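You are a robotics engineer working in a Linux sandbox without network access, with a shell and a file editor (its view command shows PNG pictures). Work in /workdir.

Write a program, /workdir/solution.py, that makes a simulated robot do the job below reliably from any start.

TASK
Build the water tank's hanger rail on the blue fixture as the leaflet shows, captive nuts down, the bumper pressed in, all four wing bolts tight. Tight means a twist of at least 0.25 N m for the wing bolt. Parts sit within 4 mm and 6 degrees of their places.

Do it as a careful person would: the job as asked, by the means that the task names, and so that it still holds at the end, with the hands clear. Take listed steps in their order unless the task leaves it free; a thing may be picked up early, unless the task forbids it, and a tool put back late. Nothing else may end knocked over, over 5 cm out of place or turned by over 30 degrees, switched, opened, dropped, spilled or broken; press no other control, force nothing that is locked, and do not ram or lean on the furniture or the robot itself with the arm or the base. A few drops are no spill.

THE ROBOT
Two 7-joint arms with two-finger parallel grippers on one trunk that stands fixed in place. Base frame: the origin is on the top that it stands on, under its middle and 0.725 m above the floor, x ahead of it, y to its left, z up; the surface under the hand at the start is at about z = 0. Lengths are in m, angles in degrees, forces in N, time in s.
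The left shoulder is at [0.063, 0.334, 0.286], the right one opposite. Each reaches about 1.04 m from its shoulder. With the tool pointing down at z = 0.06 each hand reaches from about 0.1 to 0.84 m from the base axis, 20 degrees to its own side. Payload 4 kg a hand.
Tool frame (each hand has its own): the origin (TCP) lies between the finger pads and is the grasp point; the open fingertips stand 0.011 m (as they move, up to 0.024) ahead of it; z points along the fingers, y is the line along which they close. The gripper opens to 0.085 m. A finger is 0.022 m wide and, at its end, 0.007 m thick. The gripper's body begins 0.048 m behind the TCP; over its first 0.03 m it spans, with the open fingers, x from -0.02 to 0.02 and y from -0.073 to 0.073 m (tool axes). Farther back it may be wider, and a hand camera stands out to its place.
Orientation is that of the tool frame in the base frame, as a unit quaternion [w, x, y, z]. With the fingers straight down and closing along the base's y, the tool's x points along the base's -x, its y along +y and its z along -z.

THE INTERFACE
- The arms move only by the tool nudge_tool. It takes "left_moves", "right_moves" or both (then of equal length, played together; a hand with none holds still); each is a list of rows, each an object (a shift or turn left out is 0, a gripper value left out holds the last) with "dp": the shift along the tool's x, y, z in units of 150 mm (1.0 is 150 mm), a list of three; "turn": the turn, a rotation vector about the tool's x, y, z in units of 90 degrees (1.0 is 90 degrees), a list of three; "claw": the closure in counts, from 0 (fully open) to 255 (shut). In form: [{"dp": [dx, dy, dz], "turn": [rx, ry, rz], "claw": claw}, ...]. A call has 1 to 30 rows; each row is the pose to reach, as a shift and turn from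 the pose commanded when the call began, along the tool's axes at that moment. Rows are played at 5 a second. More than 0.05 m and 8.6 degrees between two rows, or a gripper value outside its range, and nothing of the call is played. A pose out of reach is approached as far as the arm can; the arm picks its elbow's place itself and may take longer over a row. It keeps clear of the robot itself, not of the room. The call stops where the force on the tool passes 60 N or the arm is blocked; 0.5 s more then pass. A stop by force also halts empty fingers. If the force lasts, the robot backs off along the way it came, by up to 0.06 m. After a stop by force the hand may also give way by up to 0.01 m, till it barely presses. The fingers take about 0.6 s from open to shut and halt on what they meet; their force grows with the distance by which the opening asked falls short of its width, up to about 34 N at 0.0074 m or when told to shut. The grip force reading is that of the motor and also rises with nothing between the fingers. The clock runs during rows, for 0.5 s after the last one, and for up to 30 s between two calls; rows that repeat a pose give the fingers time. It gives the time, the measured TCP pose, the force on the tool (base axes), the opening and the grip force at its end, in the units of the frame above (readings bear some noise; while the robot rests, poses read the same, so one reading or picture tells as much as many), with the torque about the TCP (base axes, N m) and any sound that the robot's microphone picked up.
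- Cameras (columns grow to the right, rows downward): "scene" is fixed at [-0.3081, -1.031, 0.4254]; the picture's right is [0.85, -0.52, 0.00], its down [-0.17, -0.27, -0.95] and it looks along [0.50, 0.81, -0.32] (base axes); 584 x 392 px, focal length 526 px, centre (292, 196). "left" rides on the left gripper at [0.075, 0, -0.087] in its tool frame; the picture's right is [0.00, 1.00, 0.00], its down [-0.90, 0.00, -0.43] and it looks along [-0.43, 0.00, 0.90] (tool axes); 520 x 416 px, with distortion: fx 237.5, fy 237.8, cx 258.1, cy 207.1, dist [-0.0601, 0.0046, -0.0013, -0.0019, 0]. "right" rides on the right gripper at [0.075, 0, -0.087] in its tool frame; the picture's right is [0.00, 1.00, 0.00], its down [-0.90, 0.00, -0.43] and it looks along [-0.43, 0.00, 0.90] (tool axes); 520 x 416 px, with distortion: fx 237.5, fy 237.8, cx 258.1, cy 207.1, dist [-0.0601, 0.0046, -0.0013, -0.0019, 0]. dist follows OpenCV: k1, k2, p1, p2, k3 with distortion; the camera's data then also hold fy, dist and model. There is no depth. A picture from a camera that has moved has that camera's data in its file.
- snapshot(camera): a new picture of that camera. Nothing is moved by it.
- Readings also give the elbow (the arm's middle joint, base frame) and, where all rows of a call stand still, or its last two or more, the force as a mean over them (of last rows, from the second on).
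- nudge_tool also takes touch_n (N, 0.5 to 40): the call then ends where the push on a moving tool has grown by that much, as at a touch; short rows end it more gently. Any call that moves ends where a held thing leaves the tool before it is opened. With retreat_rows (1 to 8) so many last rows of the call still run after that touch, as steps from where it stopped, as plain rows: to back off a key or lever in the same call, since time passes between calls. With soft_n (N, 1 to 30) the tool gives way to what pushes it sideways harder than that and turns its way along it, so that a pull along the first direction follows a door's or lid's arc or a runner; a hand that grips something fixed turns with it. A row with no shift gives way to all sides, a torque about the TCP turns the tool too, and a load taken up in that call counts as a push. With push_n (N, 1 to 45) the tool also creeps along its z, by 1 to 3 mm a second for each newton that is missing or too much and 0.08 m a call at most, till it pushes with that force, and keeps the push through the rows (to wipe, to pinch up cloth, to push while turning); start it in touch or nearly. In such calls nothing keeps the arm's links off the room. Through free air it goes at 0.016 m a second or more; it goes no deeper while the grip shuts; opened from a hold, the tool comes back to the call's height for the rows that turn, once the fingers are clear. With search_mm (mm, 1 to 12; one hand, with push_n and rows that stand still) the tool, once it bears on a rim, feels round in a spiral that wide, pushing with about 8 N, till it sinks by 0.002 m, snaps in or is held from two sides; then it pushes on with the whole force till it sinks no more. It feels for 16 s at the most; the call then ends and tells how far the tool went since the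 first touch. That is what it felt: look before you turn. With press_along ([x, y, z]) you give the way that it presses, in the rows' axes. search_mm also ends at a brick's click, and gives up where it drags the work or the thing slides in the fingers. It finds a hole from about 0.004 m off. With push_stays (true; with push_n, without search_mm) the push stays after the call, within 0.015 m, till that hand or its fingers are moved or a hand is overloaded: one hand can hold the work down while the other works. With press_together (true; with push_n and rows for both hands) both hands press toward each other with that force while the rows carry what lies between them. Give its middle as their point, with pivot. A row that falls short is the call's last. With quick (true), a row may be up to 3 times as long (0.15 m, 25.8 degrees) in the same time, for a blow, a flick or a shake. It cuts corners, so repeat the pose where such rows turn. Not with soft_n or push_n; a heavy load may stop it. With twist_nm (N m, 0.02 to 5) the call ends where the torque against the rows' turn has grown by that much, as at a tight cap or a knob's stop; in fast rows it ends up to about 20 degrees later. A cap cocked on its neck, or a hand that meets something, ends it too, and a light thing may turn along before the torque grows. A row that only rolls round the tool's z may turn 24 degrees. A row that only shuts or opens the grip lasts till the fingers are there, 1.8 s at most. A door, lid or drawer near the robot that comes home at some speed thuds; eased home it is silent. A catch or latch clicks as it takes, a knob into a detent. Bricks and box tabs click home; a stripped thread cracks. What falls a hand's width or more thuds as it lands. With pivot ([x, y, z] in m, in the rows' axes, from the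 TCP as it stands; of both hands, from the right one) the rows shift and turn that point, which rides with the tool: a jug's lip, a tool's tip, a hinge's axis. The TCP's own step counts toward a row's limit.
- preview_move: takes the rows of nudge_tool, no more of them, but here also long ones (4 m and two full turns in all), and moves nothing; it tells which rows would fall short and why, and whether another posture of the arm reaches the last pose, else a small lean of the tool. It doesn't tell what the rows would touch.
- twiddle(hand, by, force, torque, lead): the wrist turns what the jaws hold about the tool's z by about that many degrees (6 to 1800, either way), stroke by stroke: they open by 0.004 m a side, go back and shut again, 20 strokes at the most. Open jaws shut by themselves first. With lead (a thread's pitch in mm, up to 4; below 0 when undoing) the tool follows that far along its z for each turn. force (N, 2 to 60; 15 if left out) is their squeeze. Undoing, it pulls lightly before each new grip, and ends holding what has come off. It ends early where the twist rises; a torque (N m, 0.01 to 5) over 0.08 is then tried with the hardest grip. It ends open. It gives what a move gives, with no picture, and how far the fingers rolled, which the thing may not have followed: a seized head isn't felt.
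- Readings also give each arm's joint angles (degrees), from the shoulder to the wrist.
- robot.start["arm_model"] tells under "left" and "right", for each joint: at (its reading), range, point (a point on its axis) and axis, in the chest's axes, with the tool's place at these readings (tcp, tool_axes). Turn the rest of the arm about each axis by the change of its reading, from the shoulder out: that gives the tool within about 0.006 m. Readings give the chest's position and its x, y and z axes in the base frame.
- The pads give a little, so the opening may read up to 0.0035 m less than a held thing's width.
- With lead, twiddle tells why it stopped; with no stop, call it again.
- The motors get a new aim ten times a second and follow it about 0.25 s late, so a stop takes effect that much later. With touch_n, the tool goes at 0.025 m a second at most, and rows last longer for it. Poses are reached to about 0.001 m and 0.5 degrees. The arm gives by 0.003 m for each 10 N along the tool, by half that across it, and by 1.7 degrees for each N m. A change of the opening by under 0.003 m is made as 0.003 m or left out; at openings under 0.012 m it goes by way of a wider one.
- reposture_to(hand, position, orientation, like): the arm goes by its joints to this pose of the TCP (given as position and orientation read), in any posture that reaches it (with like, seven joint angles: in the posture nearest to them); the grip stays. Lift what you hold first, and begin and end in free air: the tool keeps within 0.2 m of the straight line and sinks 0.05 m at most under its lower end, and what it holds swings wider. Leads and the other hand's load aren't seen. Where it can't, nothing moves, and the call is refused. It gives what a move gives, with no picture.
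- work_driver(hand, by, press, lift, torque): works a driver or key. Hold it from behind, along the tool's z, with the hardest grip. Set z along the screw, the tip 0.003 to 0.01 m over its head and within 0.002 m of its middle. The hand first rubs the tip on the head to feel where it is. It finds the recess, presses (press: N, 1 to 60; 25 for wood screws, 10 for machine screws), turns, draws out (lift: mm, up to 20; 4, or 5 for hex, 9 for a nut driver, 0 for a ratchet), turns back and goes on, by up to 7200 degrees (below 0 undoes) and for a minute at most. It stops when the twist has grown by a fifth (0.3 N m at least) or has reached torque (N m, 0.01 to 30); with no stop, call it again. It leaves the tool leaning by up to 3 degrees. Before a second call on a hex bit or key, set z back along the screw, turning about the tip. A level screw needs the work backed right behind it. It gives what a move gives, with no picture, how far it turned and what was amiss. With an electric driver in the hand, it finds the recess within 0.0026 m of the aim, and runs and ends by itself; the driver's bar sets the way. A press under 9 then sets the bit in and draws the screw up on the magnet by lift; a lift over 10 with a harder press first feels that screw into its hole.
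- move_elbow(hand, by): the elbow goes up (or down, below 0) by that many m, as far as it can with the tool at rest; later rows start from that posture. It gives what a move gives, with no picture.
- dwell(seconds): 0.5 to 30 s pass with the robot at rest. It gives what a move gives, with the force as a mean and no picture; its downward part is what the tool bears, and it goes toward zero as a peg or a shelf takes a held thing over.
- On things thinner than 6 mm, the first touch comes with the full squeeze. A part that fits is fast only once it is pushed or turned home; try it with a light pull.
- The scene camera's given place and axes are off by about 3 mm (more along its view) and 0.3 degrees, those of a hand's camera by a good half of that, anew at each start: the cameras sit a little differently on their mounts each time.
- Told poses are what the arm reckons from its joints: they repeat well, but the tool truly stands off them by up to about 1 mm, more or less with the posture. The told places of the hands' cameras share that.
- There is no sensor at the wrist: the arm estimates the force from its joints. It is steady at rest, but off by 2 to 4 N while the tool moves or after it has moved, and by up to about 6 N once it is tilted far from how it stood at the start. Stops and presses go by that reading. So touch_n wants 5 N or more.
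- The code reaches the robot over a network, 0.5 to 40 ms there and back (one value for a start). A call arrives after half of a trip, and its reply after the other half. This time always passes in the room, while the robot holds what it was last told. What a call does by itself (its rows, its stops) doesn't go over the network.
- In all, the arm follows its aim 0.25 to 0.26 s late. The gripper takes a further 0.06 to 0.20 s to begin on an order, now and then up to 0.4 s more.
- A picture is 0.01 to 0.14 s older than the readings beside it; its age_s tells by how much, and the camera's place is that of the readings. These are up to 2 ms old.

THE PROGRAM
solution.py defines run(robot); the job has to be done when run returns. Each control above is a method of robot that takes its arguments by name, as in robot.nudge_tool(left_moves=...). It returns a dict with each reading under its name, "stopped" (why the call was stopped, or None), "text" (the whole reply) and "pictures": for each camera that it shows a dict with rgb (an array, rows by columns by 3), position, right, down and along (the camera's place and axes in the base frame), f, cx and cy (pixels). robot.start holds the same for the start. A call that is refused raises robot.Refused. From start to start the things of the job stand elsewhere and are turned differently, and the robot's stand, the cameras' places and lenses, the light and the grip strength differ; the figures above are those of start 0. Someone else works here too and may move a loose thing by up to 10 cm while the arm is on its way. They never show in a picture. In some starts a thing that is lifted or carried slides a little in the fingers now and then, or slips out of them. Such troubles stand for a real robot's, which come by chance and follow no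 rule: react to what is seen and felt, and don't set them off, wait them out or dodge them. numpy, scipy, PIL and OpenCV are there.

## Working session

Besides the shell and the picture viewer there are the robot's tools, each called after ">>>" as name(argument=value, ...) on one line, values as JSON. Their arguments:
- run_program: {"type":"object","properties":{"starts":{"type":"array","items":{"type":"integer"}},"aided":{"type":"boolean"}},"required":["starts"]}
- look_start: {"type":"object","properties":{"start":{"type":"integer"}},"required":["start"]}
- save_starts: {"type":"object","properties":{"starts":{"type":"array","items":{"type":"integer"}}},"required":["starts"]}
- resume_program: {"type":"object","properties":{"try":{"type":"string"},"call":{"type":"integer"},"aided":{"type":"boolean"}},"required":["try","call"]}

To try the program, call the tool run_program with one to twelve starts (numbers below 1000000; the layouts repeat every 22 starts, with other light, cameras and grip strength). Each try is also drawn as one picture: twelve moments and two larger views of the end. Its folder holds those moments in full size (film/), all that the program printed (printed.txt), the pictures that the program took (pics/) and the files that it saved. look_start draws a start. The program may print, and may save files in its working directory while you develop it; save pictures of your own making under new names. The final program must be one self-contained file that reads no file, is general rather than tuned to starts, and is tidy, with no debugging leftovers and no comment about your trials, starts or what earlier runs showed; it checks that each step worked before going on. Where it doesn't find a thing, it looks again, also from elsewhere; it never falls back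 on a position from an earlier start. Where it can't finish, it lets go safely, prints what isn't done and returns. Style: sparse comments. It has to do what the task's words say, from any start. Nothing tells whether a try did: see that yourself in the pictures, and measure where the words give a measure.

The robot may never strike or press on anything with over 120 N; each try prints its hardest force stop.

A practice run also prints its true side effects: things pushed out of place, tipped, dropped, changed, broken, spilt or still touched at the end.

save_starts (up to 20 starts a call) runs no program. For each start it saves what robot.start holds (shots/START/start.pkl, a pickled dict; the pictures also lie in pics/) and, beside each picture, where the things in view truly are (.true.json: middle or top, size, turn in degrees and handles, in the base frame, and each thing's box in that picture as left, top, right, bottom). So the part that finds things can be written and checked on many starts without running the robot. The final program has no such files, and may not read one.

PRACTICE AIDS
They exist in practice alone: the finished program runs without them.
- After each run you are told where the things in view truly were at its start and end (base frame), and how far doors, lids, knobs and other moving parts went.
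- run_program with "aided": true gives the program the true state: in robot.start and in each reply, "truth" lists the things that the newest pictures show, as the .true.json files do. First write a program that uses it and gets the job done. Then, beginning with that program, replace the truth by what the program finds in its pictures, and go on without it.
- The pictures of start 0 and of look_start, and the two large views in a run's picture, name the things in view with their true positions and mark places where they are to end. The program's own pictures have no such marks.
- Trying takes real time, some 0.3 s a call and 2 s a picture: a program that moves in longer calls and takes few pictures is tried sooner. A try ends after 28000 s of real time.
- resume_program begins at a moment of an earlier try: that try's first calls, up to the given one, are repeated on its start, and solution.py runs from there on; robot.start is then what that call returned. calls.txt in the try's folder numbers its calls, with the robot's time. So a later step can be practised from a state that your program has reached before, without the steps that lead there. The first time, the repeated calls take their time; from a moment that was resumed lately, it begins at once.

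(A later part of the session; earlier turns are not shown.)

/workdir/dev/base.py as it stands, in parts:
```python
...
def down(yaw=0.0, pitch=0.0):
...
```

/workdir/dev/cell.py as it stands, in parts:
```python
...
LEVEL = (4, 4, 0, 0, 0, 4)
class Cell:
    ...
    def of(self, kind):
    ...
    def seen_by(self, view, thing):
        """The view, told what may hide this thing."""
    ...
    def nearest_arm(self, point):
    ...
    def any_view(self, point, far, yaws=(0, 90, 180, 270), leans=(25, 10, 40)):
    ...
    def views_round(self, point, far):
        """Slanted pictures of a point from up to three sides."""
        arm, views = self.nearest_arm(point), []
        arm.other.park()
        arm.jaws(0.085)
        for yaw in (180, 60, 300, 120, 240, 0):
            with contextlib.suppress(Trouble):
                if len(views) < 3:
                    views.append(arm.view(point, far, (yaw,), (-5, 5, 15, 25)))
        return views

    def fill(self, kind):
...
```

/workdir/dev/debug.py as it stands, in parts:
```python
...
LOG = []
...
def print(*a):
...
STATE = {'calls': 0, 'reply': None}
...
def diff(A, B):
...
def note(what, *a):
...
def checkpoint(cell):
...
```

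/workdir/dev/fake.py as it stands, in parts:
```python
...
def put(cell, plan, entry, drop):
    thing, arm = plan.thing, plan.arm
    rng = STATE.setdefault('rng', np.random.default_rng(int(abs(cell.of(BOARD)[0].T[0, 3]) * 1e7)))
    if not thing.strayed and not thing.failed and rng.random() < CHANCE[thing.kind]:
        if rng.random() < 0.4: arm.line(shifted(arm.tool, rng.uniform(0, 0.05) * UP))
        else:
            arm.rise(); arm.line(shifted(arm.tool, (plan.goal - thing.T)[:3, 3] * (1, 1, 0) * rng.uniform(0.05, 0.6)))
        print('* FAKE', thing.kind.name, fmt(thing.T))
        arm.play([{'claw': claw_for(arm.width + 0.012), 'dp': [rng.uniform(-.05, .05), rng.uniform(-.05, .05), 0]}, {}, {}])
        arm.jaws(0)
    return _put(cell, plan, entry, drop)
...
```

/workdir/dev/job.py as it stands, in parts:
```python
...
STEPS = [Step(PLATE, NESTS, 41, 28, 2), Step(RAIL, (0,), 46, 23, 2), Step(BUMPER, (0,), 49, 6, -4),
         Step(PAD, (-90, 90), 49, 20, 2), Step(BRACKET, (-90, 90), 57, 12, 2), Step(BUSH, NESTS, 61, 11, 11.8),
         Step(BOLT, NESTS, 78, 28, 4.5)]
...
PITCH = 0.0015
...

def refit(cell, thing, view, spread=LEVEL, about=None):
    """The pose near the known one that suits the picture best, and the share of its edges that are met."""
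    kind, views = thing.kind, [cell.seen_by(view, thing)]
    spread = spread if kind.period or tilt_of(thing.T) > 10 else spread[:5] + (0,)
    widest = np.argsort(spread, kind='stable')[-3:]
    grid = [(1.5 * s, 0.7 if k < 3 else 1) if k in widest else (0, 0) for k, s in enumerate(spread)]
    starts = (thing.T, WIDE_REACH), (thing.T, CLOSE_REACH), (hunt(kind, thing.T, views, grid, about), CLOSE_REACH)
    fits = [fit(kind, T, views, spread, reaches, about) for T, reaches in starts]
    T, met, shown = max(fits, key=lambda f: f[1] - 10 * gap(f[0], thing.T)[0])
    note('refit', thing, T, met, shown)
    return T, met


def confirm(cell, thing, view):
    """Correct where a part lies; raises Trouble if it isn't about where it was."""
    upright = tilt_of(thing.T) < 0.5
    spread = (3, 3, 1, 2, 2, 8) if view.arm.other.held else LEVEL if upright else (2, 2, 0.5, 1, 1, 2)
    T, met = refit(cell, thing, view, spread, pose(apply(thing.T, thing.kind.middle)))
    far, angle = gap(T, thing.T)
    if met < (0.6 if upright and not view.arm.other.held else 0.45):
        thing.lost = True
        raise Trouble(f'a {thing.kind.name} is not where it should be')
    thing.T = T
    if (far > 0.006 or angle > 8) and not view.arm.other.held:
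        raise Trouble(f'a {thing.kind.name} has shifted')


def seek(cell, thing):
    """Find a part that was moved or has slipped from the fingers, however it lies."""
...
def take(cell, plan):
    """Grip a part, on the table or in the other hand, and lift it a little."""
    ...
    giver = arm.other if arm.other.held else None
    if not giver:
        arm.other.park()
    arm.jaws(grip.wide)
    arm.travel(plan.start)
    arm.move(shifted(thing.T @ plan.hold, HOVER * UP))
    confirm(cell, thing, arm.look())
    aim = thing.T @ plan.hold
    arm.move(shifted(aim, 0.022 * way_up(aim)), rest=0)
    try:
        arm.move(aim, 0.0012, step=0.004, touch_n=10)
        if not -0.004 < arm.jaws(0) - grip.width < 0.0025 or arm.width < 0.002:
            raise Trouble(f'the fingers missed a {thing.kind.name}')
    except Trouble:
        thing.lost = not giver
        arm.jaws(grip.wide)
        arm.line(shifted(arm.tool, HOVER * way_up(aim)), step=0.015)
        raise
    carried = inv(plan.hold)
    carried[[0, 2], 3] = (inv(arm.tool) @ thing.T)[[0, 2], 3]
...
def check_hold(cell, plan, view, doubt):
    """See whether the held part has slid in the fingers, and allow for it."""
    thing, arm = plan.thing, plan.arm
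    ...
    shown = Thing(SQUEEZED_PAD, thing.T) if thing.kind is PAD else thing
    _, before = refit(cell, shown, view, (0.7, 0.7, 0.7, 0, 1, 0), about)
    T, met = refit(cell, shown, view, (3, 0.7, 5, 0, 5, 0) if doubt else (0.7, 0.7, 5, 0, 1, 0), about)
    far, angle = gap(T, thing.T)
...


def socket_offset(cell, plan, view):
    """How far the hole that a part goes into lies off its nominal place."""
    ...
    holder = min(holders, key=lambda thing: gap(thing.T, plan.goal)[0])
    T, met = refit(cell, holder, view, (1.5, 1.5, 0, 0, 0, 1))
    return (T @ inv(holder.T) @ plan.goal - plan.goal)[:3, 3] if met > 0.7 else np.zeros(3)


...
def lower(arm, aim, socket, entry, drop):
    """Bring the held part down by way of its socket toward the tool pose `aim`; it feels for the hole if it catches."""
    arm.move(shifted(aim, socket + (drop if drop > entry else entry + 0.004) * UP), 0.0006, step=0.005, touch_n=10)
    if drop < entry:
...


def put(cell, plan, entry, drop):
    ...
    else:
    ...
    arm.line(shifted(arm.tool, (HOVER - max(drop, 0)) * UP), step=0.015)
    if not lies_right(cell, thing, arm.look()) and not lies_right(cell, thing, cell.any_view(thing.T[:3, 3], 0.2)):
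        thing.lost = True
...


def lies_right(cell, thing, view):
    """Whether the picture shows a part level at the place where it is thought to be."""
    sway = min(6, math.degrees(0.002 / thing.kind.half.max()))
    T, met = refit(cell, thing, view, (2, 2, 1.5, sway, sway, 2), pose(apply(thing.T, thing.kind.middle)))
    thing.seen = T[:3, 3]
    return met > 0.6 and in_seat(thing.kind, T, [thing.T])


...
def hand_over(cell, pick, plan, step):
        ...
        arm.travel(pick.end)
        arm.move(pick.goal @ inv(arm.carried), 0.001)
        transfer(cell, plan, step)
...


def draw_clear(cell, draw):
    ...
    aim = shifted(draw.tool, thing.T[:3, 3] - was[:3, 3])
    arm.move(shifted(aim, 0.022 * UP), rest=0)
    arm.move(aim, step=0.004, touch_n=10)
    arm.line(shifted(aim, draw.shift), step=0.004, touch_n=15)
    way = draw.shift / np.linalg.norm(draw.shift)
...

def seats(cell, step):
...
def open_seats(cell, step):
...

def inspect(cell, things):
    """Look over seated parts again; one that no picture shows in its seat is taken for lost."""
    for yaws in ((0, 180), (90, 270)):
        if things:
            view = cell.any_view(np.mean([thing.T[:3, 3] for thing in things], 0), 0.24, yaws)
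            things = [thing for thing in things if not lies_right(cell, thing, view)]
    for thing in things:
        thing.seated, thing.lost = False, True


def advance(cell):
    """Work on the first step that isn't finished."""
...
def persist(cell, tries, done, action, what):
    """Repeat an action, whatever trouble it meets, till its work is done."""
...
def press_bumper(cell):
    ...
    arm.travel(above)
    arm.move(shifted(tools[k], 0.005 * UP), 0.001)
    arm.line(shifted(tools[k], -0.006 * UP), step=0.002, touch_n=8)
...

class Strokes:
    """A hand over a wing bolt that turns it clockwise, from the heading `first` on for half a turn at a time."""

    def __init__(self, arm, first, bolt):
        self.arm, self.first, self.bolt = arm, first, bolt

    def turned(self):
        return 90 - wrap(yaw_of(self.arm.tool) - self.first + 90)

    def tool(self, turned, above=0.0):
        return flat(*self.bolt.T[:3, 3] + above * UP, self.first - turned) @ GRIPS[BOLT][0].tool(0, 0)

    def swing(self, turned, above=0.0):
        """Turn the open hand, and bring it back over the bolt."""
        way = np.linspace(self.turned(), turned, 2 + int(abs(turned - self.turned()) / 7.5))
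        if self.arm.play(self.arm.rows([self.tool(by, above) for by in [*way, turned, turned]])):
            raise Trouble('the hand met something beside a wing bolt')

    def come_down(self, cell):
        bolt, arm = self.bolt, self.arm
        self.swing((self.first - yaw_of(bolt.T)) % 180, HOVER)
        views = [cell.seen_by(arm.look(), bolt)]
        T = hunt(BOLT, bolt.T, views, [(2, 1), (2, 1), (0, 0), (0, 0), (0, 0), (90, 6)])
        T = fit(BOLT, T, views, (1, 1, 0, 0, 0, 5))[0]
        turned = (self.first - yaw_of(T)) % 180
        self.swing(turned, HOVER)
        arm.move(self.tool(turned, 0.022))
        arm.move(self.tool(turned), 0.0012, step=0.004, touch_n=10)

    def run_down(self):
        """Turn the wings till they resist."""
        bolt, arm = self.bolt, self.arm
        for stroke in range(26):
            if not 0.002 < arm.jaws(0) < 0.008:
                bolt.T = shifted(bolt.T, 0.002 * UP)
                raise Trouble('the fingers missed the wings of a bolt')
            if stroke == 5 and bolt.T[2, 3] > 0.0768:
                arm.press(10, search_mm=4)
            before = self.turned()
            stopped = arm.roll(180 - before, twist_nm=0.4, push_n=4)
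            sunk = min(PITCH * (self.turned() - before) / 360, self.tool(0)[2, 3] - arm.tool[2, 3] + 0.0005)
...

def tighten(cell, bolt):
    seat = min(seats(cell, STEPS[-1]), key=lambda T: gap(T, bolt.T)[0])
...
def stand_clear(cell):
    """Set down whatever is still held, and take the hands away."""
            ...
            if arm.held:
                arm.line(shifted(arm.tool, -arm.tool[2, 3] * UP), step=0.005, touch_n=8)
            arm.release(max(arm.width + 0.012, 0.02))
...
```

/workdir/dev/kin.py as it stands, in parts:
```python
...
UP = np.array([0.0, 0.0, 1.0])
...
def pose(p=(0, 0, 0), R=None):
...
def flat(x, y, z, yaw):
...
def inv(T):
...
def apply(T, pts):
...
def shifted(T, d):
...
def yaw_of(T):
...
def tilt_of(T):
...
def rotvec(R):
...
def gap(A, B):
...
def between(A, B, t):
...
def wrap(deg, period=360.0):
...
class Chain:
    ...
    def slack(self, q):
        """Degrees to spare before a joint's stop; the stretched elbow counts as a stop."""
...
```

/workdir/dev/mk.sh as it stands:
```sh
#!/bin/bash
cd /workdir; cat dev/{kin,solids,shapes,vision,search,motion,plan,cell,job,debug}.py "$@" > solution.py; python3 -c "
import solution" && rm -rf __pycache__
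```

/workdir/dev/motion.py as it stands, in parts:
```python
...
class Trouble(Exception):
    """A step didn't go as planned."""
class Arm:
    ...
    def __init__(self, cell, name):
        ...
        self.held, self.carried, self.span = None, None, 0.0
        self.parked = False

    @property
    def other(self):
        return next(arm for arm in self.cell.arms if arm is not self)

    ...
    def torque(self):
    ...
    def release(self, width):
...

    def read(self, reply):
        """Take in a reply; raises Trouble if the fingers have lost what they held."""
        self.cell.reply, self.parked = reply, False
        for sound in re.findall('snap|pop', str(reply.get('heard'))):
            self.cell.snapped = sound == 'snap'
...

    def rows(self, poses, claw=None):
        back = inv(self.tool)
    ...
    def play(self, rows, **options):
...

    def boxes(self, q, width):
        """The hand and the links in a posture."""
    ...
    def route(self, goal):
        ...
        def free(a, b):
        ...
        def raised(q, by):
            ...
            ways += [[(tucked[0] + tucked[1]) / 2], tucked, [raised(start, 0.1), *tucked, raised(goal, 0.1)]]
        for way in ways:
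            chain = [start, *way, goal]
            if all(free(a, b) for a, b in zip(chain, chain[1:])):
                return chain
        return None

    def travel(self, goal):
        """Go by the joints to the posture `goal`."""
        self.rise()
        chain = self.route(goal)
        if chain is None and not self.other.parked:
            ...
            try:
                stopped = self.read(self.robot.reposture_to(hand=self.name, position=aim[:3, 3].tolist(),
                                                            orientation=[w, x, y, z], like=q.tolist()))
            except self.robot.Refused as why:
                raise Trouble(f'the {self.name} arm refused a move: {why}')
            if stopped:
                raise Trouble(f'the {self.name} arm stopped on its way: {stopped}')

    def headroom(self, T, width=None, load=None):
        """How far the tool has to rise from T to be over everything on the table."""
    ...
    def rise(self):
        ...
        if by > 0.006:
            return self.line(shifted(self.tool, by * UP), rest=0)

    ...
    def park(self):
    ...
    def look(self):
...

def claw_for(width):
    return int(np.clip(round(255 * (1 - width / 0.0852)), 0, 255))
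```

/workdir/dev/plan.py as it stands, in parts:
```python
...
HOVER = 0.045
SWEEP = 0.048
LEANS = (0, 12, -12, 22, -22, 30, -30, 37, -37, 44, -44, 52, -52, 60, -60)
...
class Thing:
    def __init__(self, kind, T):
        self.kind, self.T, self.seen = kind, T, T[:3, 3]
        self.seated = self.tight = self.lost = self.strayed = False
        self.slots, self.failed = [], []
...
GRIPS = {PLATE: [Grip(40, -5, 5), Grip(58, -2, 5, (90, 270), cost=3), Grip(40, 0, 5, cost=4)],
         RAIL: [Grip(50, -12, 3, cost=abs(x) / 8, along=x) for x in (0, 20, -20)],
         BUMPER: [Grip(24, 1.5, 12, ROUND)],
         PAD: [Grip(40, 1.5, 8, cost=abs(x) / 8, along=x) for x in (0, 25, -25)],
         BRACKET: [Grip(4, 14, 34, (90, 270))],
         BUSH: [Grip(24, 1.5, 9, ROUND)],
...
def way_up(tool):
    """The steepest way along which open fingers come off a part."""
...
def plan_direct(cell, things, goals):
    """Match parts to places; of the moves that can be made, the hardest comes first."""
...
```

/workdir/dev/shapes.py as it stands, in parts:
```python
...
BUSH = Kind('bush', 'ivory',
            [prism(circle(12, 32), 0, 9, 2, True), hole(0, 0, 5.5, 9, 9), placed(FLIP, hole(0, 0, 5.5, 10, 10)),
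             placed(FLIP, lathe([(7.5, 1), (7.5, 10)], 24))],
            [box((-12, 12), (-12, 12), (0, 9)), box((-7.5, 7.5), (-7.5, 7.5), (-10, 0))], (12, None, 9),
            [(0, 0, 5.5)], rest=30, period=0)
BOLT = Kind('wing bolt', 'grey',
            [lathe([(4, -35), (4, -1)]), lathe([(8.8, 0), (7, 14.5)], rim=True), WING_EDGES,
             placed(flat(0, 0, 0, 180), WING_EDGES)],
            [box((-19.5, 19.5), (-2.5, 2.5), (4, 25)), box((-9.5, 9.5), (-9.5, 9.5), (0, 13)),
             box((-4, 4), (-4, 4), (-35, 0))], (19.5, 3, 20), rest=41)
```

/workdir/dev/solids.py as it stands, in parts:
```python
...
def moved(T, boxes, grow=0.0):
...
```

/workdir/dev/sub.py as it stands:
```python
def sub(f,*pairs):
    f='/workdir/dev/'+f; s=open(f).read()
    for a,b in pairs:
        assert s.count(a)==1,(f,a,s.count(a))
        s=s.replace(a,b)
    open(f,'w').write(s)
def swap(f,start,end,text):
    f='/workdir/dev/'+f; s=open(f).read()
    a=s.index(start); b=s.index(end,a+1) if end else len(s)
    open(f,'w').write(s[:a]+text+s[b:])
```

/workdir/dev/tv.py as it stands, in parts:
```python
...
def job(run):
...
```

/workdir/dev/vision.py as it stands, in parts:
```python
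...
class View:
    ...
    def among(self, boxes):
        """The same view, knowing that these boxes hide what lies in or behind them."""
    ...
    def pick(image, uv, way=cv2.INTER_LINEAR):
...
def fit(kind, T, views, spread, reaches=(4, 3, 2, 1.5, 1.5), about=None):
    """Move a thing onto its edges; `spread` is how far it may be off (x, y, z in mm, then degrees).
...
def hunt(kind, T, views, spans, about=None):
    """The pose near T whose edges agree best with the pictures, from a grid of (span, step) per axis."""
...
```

```bash
cd /workdir/dev; cat > /tmp/e.py <<'E'
exec(open('/workdir/dev/sub.py').read())
sub('motion.py',
("        self.parked = False\n\n    @property\n    def other", "        self.parked = False\n        self.aim, self.on_course = self.tool, False\n\n    @property\n    def other"),
("""    def read(self, reply):
        \"\"\"Take in a reply; raises Trouble if the fingers have lost what they held.\"\"\"
        self.cell.reply, self.parked = reply, False
""","""    def read(self, reply, aim=None, pushed=False):
        \"\"\"Take in a reply; raises Trouble if the fingers have lost what they held.\"\"\"
        self.cell.reply, self.parked = reply, False
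        if aim is not None:
            # Rows count from the commanded pose; after a stop or a push only the reading tells where that is.
            on_course = not (reply['stopped'] or pushed) and gap(aim, self.tool)[0] < 0.0016
            self.aim, self.on_course = aim if on_course and self.on_course else self.tool, on_course
"""))
swap('motion.py',"    def rows(self, poses, claw=None):","    def boxes(self, q, width):",'''    def play(self, steps, **options):
        """Go through poses that are given in the tool's frame; returns why the move was stopped, if it was."""
        rows = [{'dp': (D[:3, 3] / 0.15).tolist(), 'turn': (np.degrees(rotvec(D[:3, :3])) / 90).tolist()} for D in steps]
        reply = self.robot.nudge_tool(**{self.name + '_moves': rows}, **options)
        return self.read(reply, self.aim @ steps[-1], 'push_n' in options)

    def line(self, T, step=0.03, **options):
        """Go straight to T."""
        far, angle = gap(self.aim, T)
        n = min(29, max(1, math.ceil(max(far / step, angle / 6))))
        return self.play([inv(self.aim) @ between(self.aim, T, min(1, k / n)) for k in range(1, n + 2)], **options)

    def move(self, T, **options):
        """Go straight to T, correcting what is left; raises Trouble if the tool doesn't get there."""
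        for _ in range(3):
            stopped = self.line(T, **options)
            if stopped or gap(self.aim, T)[0] < 0.0004:
                break
        if gap(self.tool, T)[0] > 0.003:
            raise Trouble(f'the {self.name} hand fell short: {stopped}')

    def roll(self, angle, **options):
        """Turn about the tool's own axis."""
        n = max(1, math.ceil(abs(angle) / 20))
        rows = [{'turn': [0, 0, angle / 90 * min(1, k / n)]} for k in range(1, n + 3)]
        reply = self.robot.nudge_tool(**{self.name + '_moves': rows}, **options)
        return self.read(reply, self.aim @ flat(0, 0, 0, angle), 'push_n' in options)

    def press(self, newtons, rows=3, **options):
        """Push straight down."""
        return self.play([np.eye(4)] * rows, push_n=newtons, press_along=(-self.tool[2, :3]).tolist(), **options)

    def jaws(self, width):
        claw = int(np.clip(round(255 * (1 - width / 0.0852)), 0, 255))
        self.read(self.robot.nudge_tool(**{self.name + '_moves': [{'claw': claw}]}))
        return self.width

''')
sub('motion.py',
("""            try:
                stopped = self.read(self.robot.reposture_to(hand=self.name, position=aim[:3, 3].tolist(),
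                                                            orientation=[w, x, y, z], like=q.tolist()))
            except self.robot.Refused as why:
                raise Trouble(f'the {self.name} arm refused a move: {why}')
            if stopped:
                raise Trouble(f'the {self.name} arm stopped on its way: {stopped}')
""","""            try:
                reply = self.robot.reposture_to(hand=self.name, position=aim[:3, 3].tolist(),
                                                orientation=[w, x, y, z], like=q.tolist())
            except self.robot.Refused as why:
                raise Trouble(f'the {self.name} arm refused a move: {why}')
            self.on_course = True
            if self.read(reply, aim):
                raise Trouble(f'the {self.name} arm stopped on its way: {reply["stopped"]}')
"""),
("self.line(shifted(self.tool, by * UP), rest=0)","self.line(shifted(self.aim, by * UP))"),
("""

def claw_for(width):
    return int(np.clip(round(255 * (1 - width / 0.0852)), 0, 255))
""",""),
("""        for way in ways:
            chain = [start, *way, goal]
            if all(free(a, b) for a, b in zip(chain, chain[1:])):
                return chain
        return None
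""","""        for way in ways:
            chain = [start, *way, goal]
            if all(free(a, b) for a, b in zip(chain, chain[1:])):
                return chain
        if not self.other.held:
            return None
        swings = np.random.default_rng(0).normal(size=(80, 7)) * (35, 20, 0, 25, 0, 20, 0)
        vias = [q for q in raised(goal, 0.06) + swings if self.chain.slack(q[None])[0] > 8]
        return next(([start, q, goal] for q in vias if free(q, goal) and free(start, q)), None)
"""))
sub('job.py',
("arm.move(shifted(aim, 0.022 * way_up(aim)), rest=0)","arm.move(shifted(aim, 0.022 * way_up(aim)))"),
("arm.move(aim, 0.0012, step=0.004, touch_n=10)\n        if not","arm.move(aim, step=0.004, touch_n=10)\n        if not"),
("* UP), 0.0006, step=0.005","* UP), step=0.005"),
("arm.move(pick.goal @ inv(arm.carried), 0.001)","arm.move(pick.goal @ inv(arm.carried))"),
("arm.move(shifted(aim, 0.022 * UP), rest=0)","arm.move(shifted(aim, 0.022 * UP))"),
("arm.move(shifted(tools[k], 0.005 * UP), 0.001)","arm.move(shifted(tools[k], 0.005 * UP))"))
swap('job.py',"class Strokes:","def tighten(cell, bolt):",'''class Strokes:
    """A hand over a wing bolt that turns it clockwise, from the heading `first` on for half a turn at a time."""

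    def __init__(self, arm, first, bolt):
        self.arm, self.first, self.bolt = arm, first, bolt

    def turned(self):
        return 90 - wrap(yaw_of(self.arm.tool) - self.first + 90)

    def tool(self, turned, above=0.0):
        return flat(*self.bolt.T[:3, 3] + (above + 0.0005) * UP, self.first - turned) @ GRIPS[BOLT][0].tool(0, 0)

    def swing(self, turned, above=0.0):
        """Turn the open hand, and bring it back over the bolt."""
        if self.arm.roll(turned - self.turned()):
            raise Trouble('the hand met something beside a wing bolt')
        self.arm.move(self.tool(turned, above))

    def come_down(self, cell):
        bolt, arm = self.bolt, self.arm
        self.swing((self.first - yaw_of(bolt.T)) % 180, HOVER)
        views = [cell.seen_by(arm.look(), bolt)]
        guesses = [hunt(BOLT, bolt.T @ flat(0, 0, 0, yaw), views, [(1, 1), (1, 1), (4, 2), (0, 0), (0, 0), (15, 5)])
                   for yaw in range(0, 180, 30)]
        T, met, _ = max((fit(BOLT, T, views, (1, 1, 2, 1, 1, 5)) for T in guesses), key=lambda f: f[1])
        note('wings', T, met)
        if met < 0.5:
            bolt.seated, bolt.lost = False, True
            raise Trouble('a wing bolt is not in its place')
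        turned = (self.first - yaw_of(T)) % 180
        self.swing(turned, HOVER)
        arm.move(self.tool(turned), step=0.005, touch_n=10)

    def grip(self):
        """Shut on the wings; fingers that meet the hub go a little higher."""
        for _ in range(4):
            if not 0.008 < self.arm.jaws(0) < 0.02:
                break
            self.arm.jaws(0.025)
            self.bolt.T = shifted(self.bolt.T, 0.002 * UP)
            self.arm.move(self.tool(self.turned()))
        if not 0.002 < self.arm.width < 0.008:
            raise Trouble('the fingers missed the wings of a bolt')

    def run_down(self):
        """Turn the wings till they resist."""
        bolt, arm = self.bolt, self.arm
        lag = 0.0
        for _ in range(26):
            self.grip()
            height, before = arm.tool[2, 3], self.turned()
            if lag > 0.0025:
                # The thread hasn't taken: feel for the nut.
                bolt.T, lag = shifted(bolt.T, lag * UP), 0.0
                arm.press(10, search_mm=2)
            stopped = arm.roll(180 - before, twist_nm=0.4, push_n=4)
            lead, sunk = PITCH * (self.turned() - before) / 360, height - arm.tool[2, 3]
            lag = max(0.0, lag + 0.8 * lead - sunk)
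            bolt.T = flat(*bolt.T[:3, 3] - max(lead, sunk - 0.001) * UP, yaw_of(arm.tool))
            if stopped:
                arm.roll(5)
                note('twist', arm.torque[2], arm.tool, bolt.T)
                if arm.torque[2] > 0.5:
                    return
            if self.turned() > 168:
                arm.jaws(SWEEP)
                self.swing(self.turned() - 180)
        raise Trouble('a wing bolt turns without getting tight')


''')
sub('fake.py',("        arm.play([{'claw': claw_for(arm.width + 0.012), 'dp': [rng.uniform(-.05, .05), rng.uniform(-.05, .05), 0]}, {}, {}])\n",
"        D = pose((rng.uniform(-.007, .007), rng.uniform(-.007, .007), 0))\n        arm.read(arm.robot.nudge_tool(**{arm.name + '_moves': [{'claw': int(255 * (1 - (arm.width + 0.012) / 0.0852)), 'dp': (D[:3, 3] / 0.15).tolist()}, {}, {}]}), arm.aim)\n"))
E
python3 /tmp/e.py; grep -n "arm.tool\|giver.tool" job.py; grep -n "def slack" -A4 kin.py
cat > /tmp/b.py <<'E'
exec(open('/workdir/dev/tv.py').read())
V=job('034_start101')
for i,z in ((113,.078),(114,.077),(115,.077),(114,.073),(114,.080)):
    views=[V[i].among(moved(flat(0.21,-0.14,0.061,0),BUSH.boxes))]; B=flat(0.2105,-0.1397,z,20)
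    guesses = [hunt(BOLT, B @ flat(0, 0, 0, yaw), views, [(1, 1), (1, 1), (4, 2), (0, 0), (0, 0), (15, 5)]) for yaw in range(0, 180, 30)]
    print(i,[ '%.0f z%.0f %.2f'%(yaw_of(T)%180,T[2,3]*1000,m) for T,m,_ in (fit(BOLT, T, views, (1, 1, 2, 1, 1, 5)) for T in guesses)], yaw_of(V[i].tool)%180)
E
python3 /tmp/b.py
```

```text
95:        arm.line(shifted(arm.tool, HOVER * way_up(aim)), step=0.015)
98:    carried[[0, 2], 3] = (inv(arm.tool) @ thing.T)[[0, 2], 3]
102:    arm.move(shifted(arm.tool, HOVER * UP), step=0.015)
104:        giver.line(giver.tool @ pose((0, 0, -0.06)))
144:    note('short', arm.tool[2, 3] - aim[2, 3])
145:    if arm.tool[2, 3] - aim[2, 3] < max(drop + 0.002, 0.0017):
148:    note('searched', arm.tool[2, 3] - aim[2, 3])
149:    return arm.tool[2, 3] - aim[2, 3] < np.clip(entry - 0.003, 0.004, 0.009)
170:    arm.line(shifted(arm.tool, (HOVER - max(drop, 0)) * UP), step=0.015)
233:    thing.T = shifted(thing.T, way * max(0, (arm.tool - aim)[:3, 3] @ way - 0.004))
234:    arm.move(shifted(arm.tool, 0.08 * UP - 0.01 * way), step=0.015)
336:    arm.line(shifted(arm.tool, HOVER * UP), step=0.015)
346:        return 90 - wrap(yaw_of(self.arm.tool) - self.first + 90)
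389:            height, before = arm.tool[2, 3], self.turned()
395:            lead, sunk = PITCH * (self.turned() - before) / 360, height - arm.tool[2, 3]
397:            bolt.T = flat(*bolt.T[:3, 3] - max(lead, sunk - 0.001) * UP, yaw_of(arm.tool))
400:                note('twist', arm.torque[2], arm.tool, bolt.T)
446:                arm.line(shifted(arm.tool, -arm.tool[2, 3] * UP), step=0.005, touch_n=8)
154:    def slack(self, q):
155-        """Degrees to spare before a joint's stop; the stretched elbow counts as a stop."""
156-        room = np.minimum(q - self.limits[:, 0], self.limits[:, 1] - q)
157-        room[..., 3] = np.minimum(3 * (self.limits[3, 1] - q[..., 3]), q[..., 3] - 10)
158-        return room.min(-1)
113 ['16 z80 0.61', '26 z80 0.58', '88 z77 0.51', '99 z74 0.42', '163 z80 0.58', '166 z82 0.73'] 165.068317344595
114 ['16 z78 0.42', '48 z77 0.58', '102 z76 0.77', '103 z76 0.76', '150 z78 0.42', '2 z77 0.34'] 14.250253187625345
115 ['16 z76 0.39', '42 z75 0.49', '102 z78 0.80', '103 z76 0.76', '143 z77 0.49', '173 z75 0.49'] 14.705023909674903
114 ['15 z74 0.42', '47 z75 0.56', '102 z76 0.77', '103 z76 0.76', '144 z76 0.44', '174 z75 0.44'] 14.250253187625345
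114 ['16 z77 0.41', '47 z76 0.57', '102 z79 0.77', '102 z76 0.77', '150 z78 0.41', '175 z77 0.41'] 14.250253187625345
```

```bash
cd /workdir/dev; cat > /tmp/e.py <<'E'
exec(open('/workdir/dev/sub.py').read())
sub('job.py',
("arm.move(shifted(arm.tool, HOVER * UP), step=0.015)\n    if giver","arm.move(shifted(arm.aim, HOVER * UP), step=0.015)\n    if giver"),
("arm.line(shifted(arm.tool, (HOVER - max(drop, 0)) * UP)","arm.line(shifted(arm.aim, (HOVER - max(drop, 0)) * UP)"),
('''def refit(cell, thing, view, spread=LEVEL, about=None):
    """The pose near the known one that suits the picture best, and the share of its edges that are met."""
    kind, views = thing.kind, [cell.seen_by(view, thing)]''','''def refit(cell, thing, views, spread=LEVEL, about=None):
    """The pose near the known one that suits the pictures best, and the share of its edges that are met."""
    kind, views = thing.kind, [cell.seen_by(view, thing) for view in views]'''),
("T, met = refit(cell, thing, view, spread, pose(apply","T, met = refit(cell, thing, [view], spread, pose(apply"),
("refit(cell, shown, view, (0.7, 0.7, 0.7","refit(cell, shown, [view], (0.7, 0.7, 0.7"),
("refit(cell, shown, view, (3, 0.7","refit(cell, shown, [view], (3, 0.7"),
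('''    T, met = refit(cell, holder, view, (1.5, 1.5, 0, 0, 0, 1))
''','''    T, met = refit(cell, holder, [view], (1.5, 1.5, 0, 0, 0, 1))
    if holder.kind is BUSH and not holder.trusted and (met < 0.65 or gap(T, holder.T)[0] > 0.0022):
        holder.seated, holder.lost, holder.trusted = False, True, True
        raise Trouble('a bush is not in its place')
'''),
('''    if not lies_right(cell, thing, arm.look()) and not lies_right(cell, thing, cell.any_view(thing.T[:3, 3], 0.2)):''',
'''    if not lies_right(cell, thing, [arm.look()]) and not lies_right(cell, thing, cell.views_round(thing.T[:3, 3], 0.2)):'''),
('''def lies_right(cell, thing, view):
    """Whether the picture shows a part level at the place where it is thought to be."""
    sway = min(6, math.degrees(0.002 / thing.kind.half.max()))
    T, met = refit(cell, thing, view, (2, 2, 1.5, sway, sway, 2), pose(apply(thing.T, thing.kind.middle)))
''','''def lies_right(cell, thing, views):
    """Whether the pictures show a part level at the place where it is thought to be."""
    sway = min(6, math.degrees(0.002 / thing.kind.half.max()))
    T, met = refit(cell, thing, views, (2, 2, 1.5, sway, sway, 2), pose(apply(thing.T, thing.kind.middle)))
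'''))
swap('job.py',"def inspect(cell, things):","def advance(cell):",'''def inspect(cell, things):
    """Look over seated parts again from several sides; one that isn't seen in its seat is taken for lost."""
    views = cell.views_round(np.mean([thing.T[:3, 3] for thing in things], 0), 0.24)
    for thing in things:
        if not lies_right(cell, thing, views) and not lies_right(cell, thing, cell.views_round(thing.T[:3, 3], 0.18)):
            thing.seated, thing.lost = False, True


''')
sub('plan.py',("self.lost = self.strayed = False","self.lost = self.strayed = self.trusted = False"))
sub('cell.py',('''        arm, views = self.nearest_arm(point), []
        arm.other.park()
        arm.jaws(0.085)
        for yaw in (180, 60, 300, 120, 240, 0):
            with contextlib.suppress(Trouble):
                if len(views) < 3:
                    views.append(arm.view(point, far, (yaw,), (-5, 5, 15, 25)))
        return views
''','''        first, views = self.nearest_arm(point), []
        for arm in (first, first.other):
            if len(views) < 2:
                arm.other.park()
                arm.rise()
                arm.jaws(0.085)
                for yaw in (180, 60, 300, 120, 240, 0):
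                    with contextlib.suppress(Trouble):
                        if len(views) < 3:
                            views.append(arm.view(point, far, (yaw,), (-5, 5, 15, 25)))
        if not views:
            raise Trouble('a place could not be looked at')
        return views
'''))
E
python3 /tmp/e.py; cat > x1.py <<'E'

def build(cell):
    for step in STEPS[:5]:
        persist(cell, 3 * len(step.places) + 12, lambda: not open_seats(cell, step), lambda: advance(cell), 'no')
    step = STEPS[5]
    rng = np.random.default_rng(1)
    global LEANS
    for rnd in range(7):
        checkpoint(cell)
        for k in range(4):
            try:
                if rnd == 0:
                    plan = plan_direct(cell, [t for t in cell.of(BUSH) if not t.seated], open_seats(cell, step))
                    thing = plan.thing
                else:
                    thing = cell.of(BUSH)[k]
                    if thing.lost: seek(cell, thing)
                    seat = min(seats(cell, step), key=lambda T: gap(T, thing.T)[0])
                    lean = rng.choice([0, 0, 12, -12, 22, -22, 30, -30]); keep = LEANS; LEANS = (lean,)
                    plan = plan_direct(cell, [thing], [seat]); LEANS = keep
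                    plan = plan or plan_direct(cell, [thing], [seat])
                    if not plan: continue
                note('plan', thing, plan)
                take(cell, plan); arm = plan.arm
                arm.travel(plan.end)
                arm.move(shifted(plan.goal @ inv(arm.carried), HOVER * UP))
                view = arm.look()
                socket = socket_offset(cell, plan, view)
                drop = (0.0118, 0.0108, 0.0135)[rng.integers(3)] if rnd else 0.0118
                arm.move(shifted(plan.goal @ inv(arm.carried), socket + drop * UP), step=0.005, touch_n=10)
                held = thing.T
                arm.release(plan.grip.loose); thing.T = plan.goal; thing.seated = True
                arm.line(shifted(arm.aim, (HOVER - drop) * UP), step=0.015)
                v = arm.look()
                T, met = refit(cell, thing, [v], (2, 2, 1.5, 6, 6, 2), pose(apply(thing.T, thing.kind.middle)))
                t = min((t for t in STATE['truth'] if 'bush' in t['name']), key=lambda t: np.linalg.norm(t['centre'] - thing.T[:3, 3]))
                print('* DROP lean %d drop %.1f off %s seen %s met %.2f truth %s tilt %s' % (plan.lean, drop * 1000, np.round((held - shifted(plan.goal, socket))[:2, 3] * 1000, 1), diff(plan.goal, T), met, np.round((t['centre'] - plan.goal[:3, 3]) * 1000, 1), t['tilt']))
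            except Trouble as why:
                note('TROUBLE', why); stand_clear(cell)
        views = cell.views_round(np.mean([t.T[:3, 3] for t in cell.of(BUSH)], 0), 0.24)
        for thing in cell.of(BUSH):
            T, met = refit(cell, thing, views, (2, 2, 1.5, 6, 6, 2), pose(apply(thing.T, thing.kind.middle)))
            t = min((t for l in LOG[-3:] for t in l['truth'] if 'bush' in t['name']), key=lambda t: np.linalg.norm(t['centre'] - thing.T[:3, 3]))
            print('* STEREO %s tilt %.1f met %.2f n%d truth %s tilt %s' % (diff(thing.T, T), tilt_of(T), met, len(views), np.round((t['centre'] - thing.T[:3, 3]) * 1000, 1), t['tilt']))
            if tilt_of(T) > 5 or met < 0.6: thing.lost = True
E
./mk.sh dev/x1.py
```

```text
(no output)
```

>>> run_program(starts=[102,101], aided=true)

```text
start 102: the program ran to its end; ended at 1425 s after 711 calls; force stops 0; side effects: th bush2 on the floor; picture: runs/036_start102/film.png
truly, at the start (base frame, m): welded anchor plate middle [0.093, 0.611, 0.021], turned -91.0 degrees; welded anchor plate middle [0.092, 0.521, 0.021], turned -91.0 degrees; welded anchor plate middle [0.173, 0.61, 0.021], turned -91.0 degrees; channel rail middle [0.357, 0.207, 0.009], turned -87.0 degrees; rubber pad middle [0.286, 0.561, 0.004], turned -66.0 degrees; strap bracket middle [0.286, -0.05, 0.017], turned -77.0 degrees; rubber pad middle [0.432, 0.518, 0.004], turned -76.0 degrees; strap bracket middle [0.405, -0.111, 0.017], turned -96.0 degrees; flanged bush middle [0.144, -0.031, 0.03], turned -94.0 degrees; flanged bush middle [0.14, -0.085, 0.03], turned -94.0 degrees; flanged bush middle [0.136, -0.139, 0.03], turned -94.0 degrees; flanged bush middle [0.132, -0.193, 0.03], turned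 -94.0 degrees; wing bolt middle [0.206, -0.036, 0.036], turned -94.0 degrees; wing bolt middle [0.202, -0.09, 0.036], turned -94.0 degrees; wing bolt middle [0.198, -0.144, 0.036], turned -94.0 degrees; wing bolt middle [0.194, -0.197, 0.036], turned -94.0 degrees
truly, at the end (base frame, m): 
 LOG[-3:] for t in l['truth'] if 'bush' in t['name']), key=lambda t: np.linalg.norm(t['centre'] - thing.T[:3, 3]))
ValueError: min() iterable argument is empty

start 101: the program ran to its end; ended at 2357 s after 1128 calls; force stops 0; side effects: none; picture: runs/036_start101/film.png
truly, at the start (base frame, m): welded anchor plate middle [0.147, 0.175, 0.021], turned -96.0 degrees; welded anchor plate middle [0.138, 0.086, 0.021], turned -96.0 degrees; welded anchor plate middle [0.227, 0.167, 0.021], turned -96.0 degrees; welded anchor plate middle [0.218, 0.077, 0.021], turned -96.0 degrees; channel rail middle [0.344, -0.199, 0.009], turned -89.0 degrees; rubber pad middle [0.304, 0.145, 0.004], turned -90.0 degrees; strap bracket middle [0.25, -0.505, 0.017], turned -103.0 degrees; rubber pad middle [0.394, 0.094, 0.004], turned -107.0 degrees; strap bracket middle [0.368, -0.453, 0.017], turned -88.0 degrees; flanged bush middle [0.039, -0.46, 0.03], turned -66.0 degrees; flanged bush middle [0.061, -0.51, 0.03], turned -66.0 degrees; flanged bush middle [0.083, -0.559, 0.03], turned -66.0 degrees; flanged bush middle [0.105, -0.608, 0.03], turned -66.0 degrees; wing bolt middle [0.095, -0.435, 0.036], turned -66.0 degrees; wing bolt middle [0.117, -0.484, 0.036], turned -66.0 degrees; wing bolt middle [0.14, -0.534, 0.036], turned -66.0 degrees
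truly, at the end (base frame, m): channel rail middle [0.21, -0.186, 0.04], turned -90.0 degrees; rubber pad middle [0.209, -0.274, 0.053], turned -90.0 degrees; strap bracket middle [0.209, -0.274, 0.074], turned -90.0 degrees; rubber pad middle [0.21, -0.095, 0.053], turned -90.0 degrees; strap bracket middle [0.209, -0.094, 0.074], turned -90.0 degrees; flanged bush middle [0.209, -0.319, 0.061], turned -24.0 degrees; flanged bush middle [0.209, -0.23, 0.061], turned 85.0 degrees; flanged bush middle [0.21, -0.14, 0.061], turned -2.0 degrees; flanged bush middle [0.21, -0.05, 0.061], turned 55.0 degrees; wing bolt middle [0.095, -0.435, 0.036], turned -66.0 degrees; wing bolt middle [0.117, -0.484, 0.036], turned -66.0 degrees; wing bolt middle [0.14, -0.533, 0.036], turned -66.0 degrees; wing bolt middle [0.162, -0.583, 0.036], turned -66.0 degrees; rubber bumper middle [0.211, -0.186, 0.054], turned 56.0 degrees; parts board middle [0.099, -0.522, 0.015], turned -66.0 degrees; carton of tank straps middle [0.565, 0.225, 0.05], turned -92.0 degrees
Not done: 4 x wing bolt not in place; 4 x wing bolt not tight
```

```bash
cd /workdir; for r in runs/036*; do echo $r; grep "DROP\|STEREO\|TROUBLE\|Error\|SLIPPED\|Stopped" $r/out.txt | sed 's/^\* //; s/|[^)]*)/)/' | grep -v "STEREO.*tilt [012]\.. met.*tilt [012]$" | cut -c1-125; done
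```

```text
runs/036_start101
[c75 p17] SLIPPED anchor plate (137.2 84.4 147.5)
[c76 p17] TROUBLE a anchor plate slipped from the fingers
[c221 p42] SLIPPED pad (393.1 94.4 138.5)
[c222 p42] TROUBLE a pad slipped from the fingers
DROP lean -30 drop 11.8 off [0.1 0.2] seen d(0.6 0.6 -1.0) met 0.80 truth [0.8 0.3 0. ] tilt 0
DROP lean -22 drop 11.8 off [-0.5 -0.2] seen d(-1.7 -1.9 0.4) met 0.62 truth [-0.1 -1.7  3. ] tilt 14
DROP lean -12 drop 11.8 off [-0.1  0.4] seen d(-1.8 -1.9 0.1) met 0.97 truth [ 0.  -0.7  4. ] tilt 9
DROP lean 0 drop 11.8 off [ 0.3 -0.1] seen d(0.1 -1.0 0.2) met 0.98 truth [ 0.2 -1.7  3. ] tilt 19
STEREO d(0.7 -2.9 2.2) tilt 15.6 met 0.97 n3 truth [ 0.2 -1.7  3. ] tilt 19
STEREO d(0.4 -1.5 3.0) tilt 7.4 met 0.98 n3 truth [ 0.  -0.7  4. ] tilt 9
STEREO d(0.2 -0.8 2.2) tilt 12.3 met 0.94 n3 truth [-0.1 -1.7  3. ] tilt 14
DROP lean -12 drop 10.8 off [ 0.3 -0.1] seen d(1.2 -1.1 1.0) met 0.64 truth [ 0.2 -1.7  3. ] tilt 19
DROP lean 30 drop 13.5 off [-0.   0.5] seen d(-1.0 -0.8 0.7) met 1.00 truth [ 0.  -0.7  3. ] tilt 8
DROP lean 0 drop 11.8 off [0.4 0.1] seen d(-0.1 -0.2 -0.2) met 0.59 truth [-1.1  0.3  3. ] tilt 18
DROP lean 30 drop 13.5 off [-0.  -0.1] seen d(-0.8 1.3 -0.4) met 1.00 truth [-0.2  0.3  0. ] tilt 0
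STEREO d(0.5 -2.7 2.2) tilt 13.6 met 0.91 n3 truth [ 0.2 -1.7  3. ] tilt 18
STEREO d(0.1 -1.0 2.7) tilt 5.6 met 0.96 n3 truth [ 0.  -0.7  3. ] tilt 7
STEREO d(-1.3 1.2 2.6) tilt 14.1 met 0.91 n3 truth [-1.1  0.3  3. ] tilt 18
DROP lean 0 drop 11.8 off [ 0.1 -0.2] seen d(-1.7 -0.7 1.6) met 0.83 truth [ 0.2 -1.7  3. ] tilt 19
DROP lean 30 drop 10.8 off [-0.2  0.6] seen d(-0.8 -1.5 -0.0) met 1.00 truth [ 0.  -1.7  3. ] tilt 11
DROP lean -12 drop 13.5 off [0.2 0.4] seen d(-1.7 0.0 1.0) met 0.94 truth [-1.1 -0.7  0. ] tilt 0
DROP lean 12 drop 10.8 off [0.  0.1] seen d(-1.1 1.5 0.1) met 0.94 truth [-0.2  0.3  0. ] tilt 0
STEREO d(0.3 -2.7 2.1) tilt 14.9 met 0.94 n3 truth [ 0.2 -1.7  3. ] tilt 19
STEREO d(0.3 -1.2 2.0) tilt 9.7 met 0.97 n3 truth [ 0.  -1.7  3. ] tilt 10
DROP lean -22 drop 10.8 off [-0.4 -0.1] seen d(0.8 -0.8 -0.8) met 0.88 truth [ 0.2 -0.7  0. ] tilt 0
DROP lean 0 drop 11.8 off [-0.2 -0.2] seen d(-1.0 0.4 1.4) met 0.90 truth [-1.  -0.7  3. ] tilt 9
DROP lean 30 drop 13.5 off [ 0.2 -0.2] seen d(-1.7 1.3 -0.5) met 0.98 truth [-1.1  0.3  0. ] tilt 0
DROP lean 30 drop 10.8 off [0.1 0.1] seen d(-0.7 1.5 -0.1) met 1.00 truth [-0.2  0.3  0. ] tilt 0
STEREO d(-0.5 -1.3 2.6) tilt 7.6 met 0.97 n3 truth [-1.  -0.7  3. ] tilt 9
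DROP lean 30 drop 11.8 off [-0.2 -0.3] seen d(0.4 0.0 -0.7) met 0.98 truth [ 0.2 -0.7  0. ] tilt 0
DROP lean -12 drop 13.5 off [0.2 0.6] seen d(-1.1 -0.1 0.3) met 0.95 truth [ 0.  -0.7  0. ] tilt 0
DROP lean 0 drop 11.8 off [0.1 0.1] seen d(-0.6 0.6 -0.0) met 0.50 truth [-2.1  0.3  3. ] tilt 19
DROP lean 0 drop 10.8 off [ 0.2 -0.2] seen d(-1.7 0.4 0.6) met 0.97 truth [-1.2 -0.7  0. ] tilt 0
STEREO d(-1.9 0.8 2.1) tilt 12.3 met 0.86 n3 truth [-2.1  0.3  3. ] tilt 19
DROP lean -30 drop 11.8 off [-0.2 -0. ] seen d(-1.8 -0.2 0.7) met 0.79 truth [-0.8 -0.7  0. ] tilt 0
DROP lean -12 drop 10.8 off [-0.2 -0.2] seen d(-1.9 0.7 1.6) met 0.94 truth [0.  0.3 3. ] tilt 8
DROP lean -30 drop 11.8 off [-0.2  0.1] seen d(-1.8 0.3 0.3) met 0.81 truth [-1.1 -0.7  0. ] tilt 0
DROP lean 22 drop 11.8 off [0.3 0.1] seen d(-1.2 1.6 0.2) met 0.97 truth [-0.2  0.3  0. ] tilt 0
DROP lean 0 drop 13.5 off [-0.1 -0.3] seen d(-0.0 -0.1 -1.0) met 1.00 truth [ 0.2 -0.7  0. ] tilt 0
DROP lean 0 drop 11.8 off [0.1 0.1] seen d(-0.6 0.6 0.2) met 0.97 truth [ 0.  -0.7  0. ] tilt 0
DROP lean -12 drop 10.8 off [ 0.3 -0.2] seen d(-1.1 0.9 0.4) met 0.91 truth [-1.1 -0.7  0. ] tilt 0
DROP lean 0 drop 13.5 off [0.4 0.3] seen d(-1.5 1.5 0.2) met 0.94 truth [-1.2  0.3  0. ] tilt 0
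runs/036_start102
[c255 p49] SLIPPED bracket (404.9 -110.3 84.1)
[c256 p49] TROUBLE a bracket slipped from the fingers
DROP lean 12 drop 11.8 off [ 0.3 -0.1] seen d(-0.5 -1.0 0.5) met 0.90 truth [-0.8 -1.1  3. ] tilt 19
DROP lean -12 drop 11.8 off [ 0.1 -0.3] seen d(0.1 -0.5 -0.3) met 0.94 truth [ 1.1 -1.1  0. ] tilt 0
DROP lean 0 drop 11.8 off [0.  0.2] seen d(1.1 0.3 -0.2) met 1.00 truth [ 1.1 -0.1  0. ] tilt 0
DROP lean 0 drop 11.8 off [-0.   0.3] seen d(-0.3 0.0 0.7) met 0.90 truth [ 0.1 -1.1  2. ] tilt 9
STEREO d(-0.0 -1.6 3.1) tilt 7.7 met 0.95 n3 truth [ 0.1 -1.1  2. ] tilt 9
STEREO d(-1.4 -1.2 4.3) tilt 14.8 met 0.95 n3 truth [-0.8 -1.1  3. ] tilt 19
DROP lean -12 drop 10.8 off [ 0.  -0.2] seen d(-1.5 0.9 0.5) met 0.97 truth [ 0.1 -1.1  2. ] tilt 9
DROP lean 30 drop 13.5 off [ 0.3 -0.5] seen d(0.0 -0.6 -0.7) met 1.00 truth [ 1.1 -1.1  0. ] tilt 0
DROP lean -22 drop 11.8 off [-0.1 -0.6] seen d(-1.1 0.0 0.3) met 0.92 truth [ 0.2 -1.1  2. ] tilt 12
DROP lean 30 drop 13.5 off [-0.1  0.3] seen d(0.3 0.9 -0.4) met 0.98 truth [ 0.1 -0.1  0. ] tilt 0
DROP lean 0 drop 11.8 off [0.2 0.3] seen d(-0.0 1.7 0.7) met 0.92 truth [ 0.1 -0.1  2. ] tilt 8
DROP lean 30 drop 10.8 off [-0.  -0.7] seen d(0.8 0.0 -0.7) met 0.90 truth [ 1.1 -0.1  0. ] tilt 0
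DROP lean 12 drop 13.5 off [-0.1 -0.2] seen d(0.7 -0.2 -0.3) met 0.91 truth [ 1.2 -1.1  0. ] tilt 0
DROP lean 12 drop 10.8 off [-0.4  0.3] seen d(0.7 0.4 -0.7) met 0.93 truth [ 0.1 -0.1  0. ] tilt 0
DROP lean -22 drop 10.8 off [-0.3 -0. ] seen d(-0.2 0.6 0.1) met 0.92 truth [ 0.1 -1.1  0. ] tilt 0
DROP lean 0 drop 11.8 off [-0.1  0. ] seen d(0.5 -0.1 -0.9) met 0.97 truth [ 0.1 -1.1  0. ] tilt 0
DROP lean 30 drop 13.5 off [ 0.1 -0.4] seen d(-0.1 0.9 -0.4) met 1.00 truth [ 0.2 -1.1  0. ] tilt 1
[c695 p131] TROUBLE a bush is not where it should be
ValueError: min() iterable argument is empty
```

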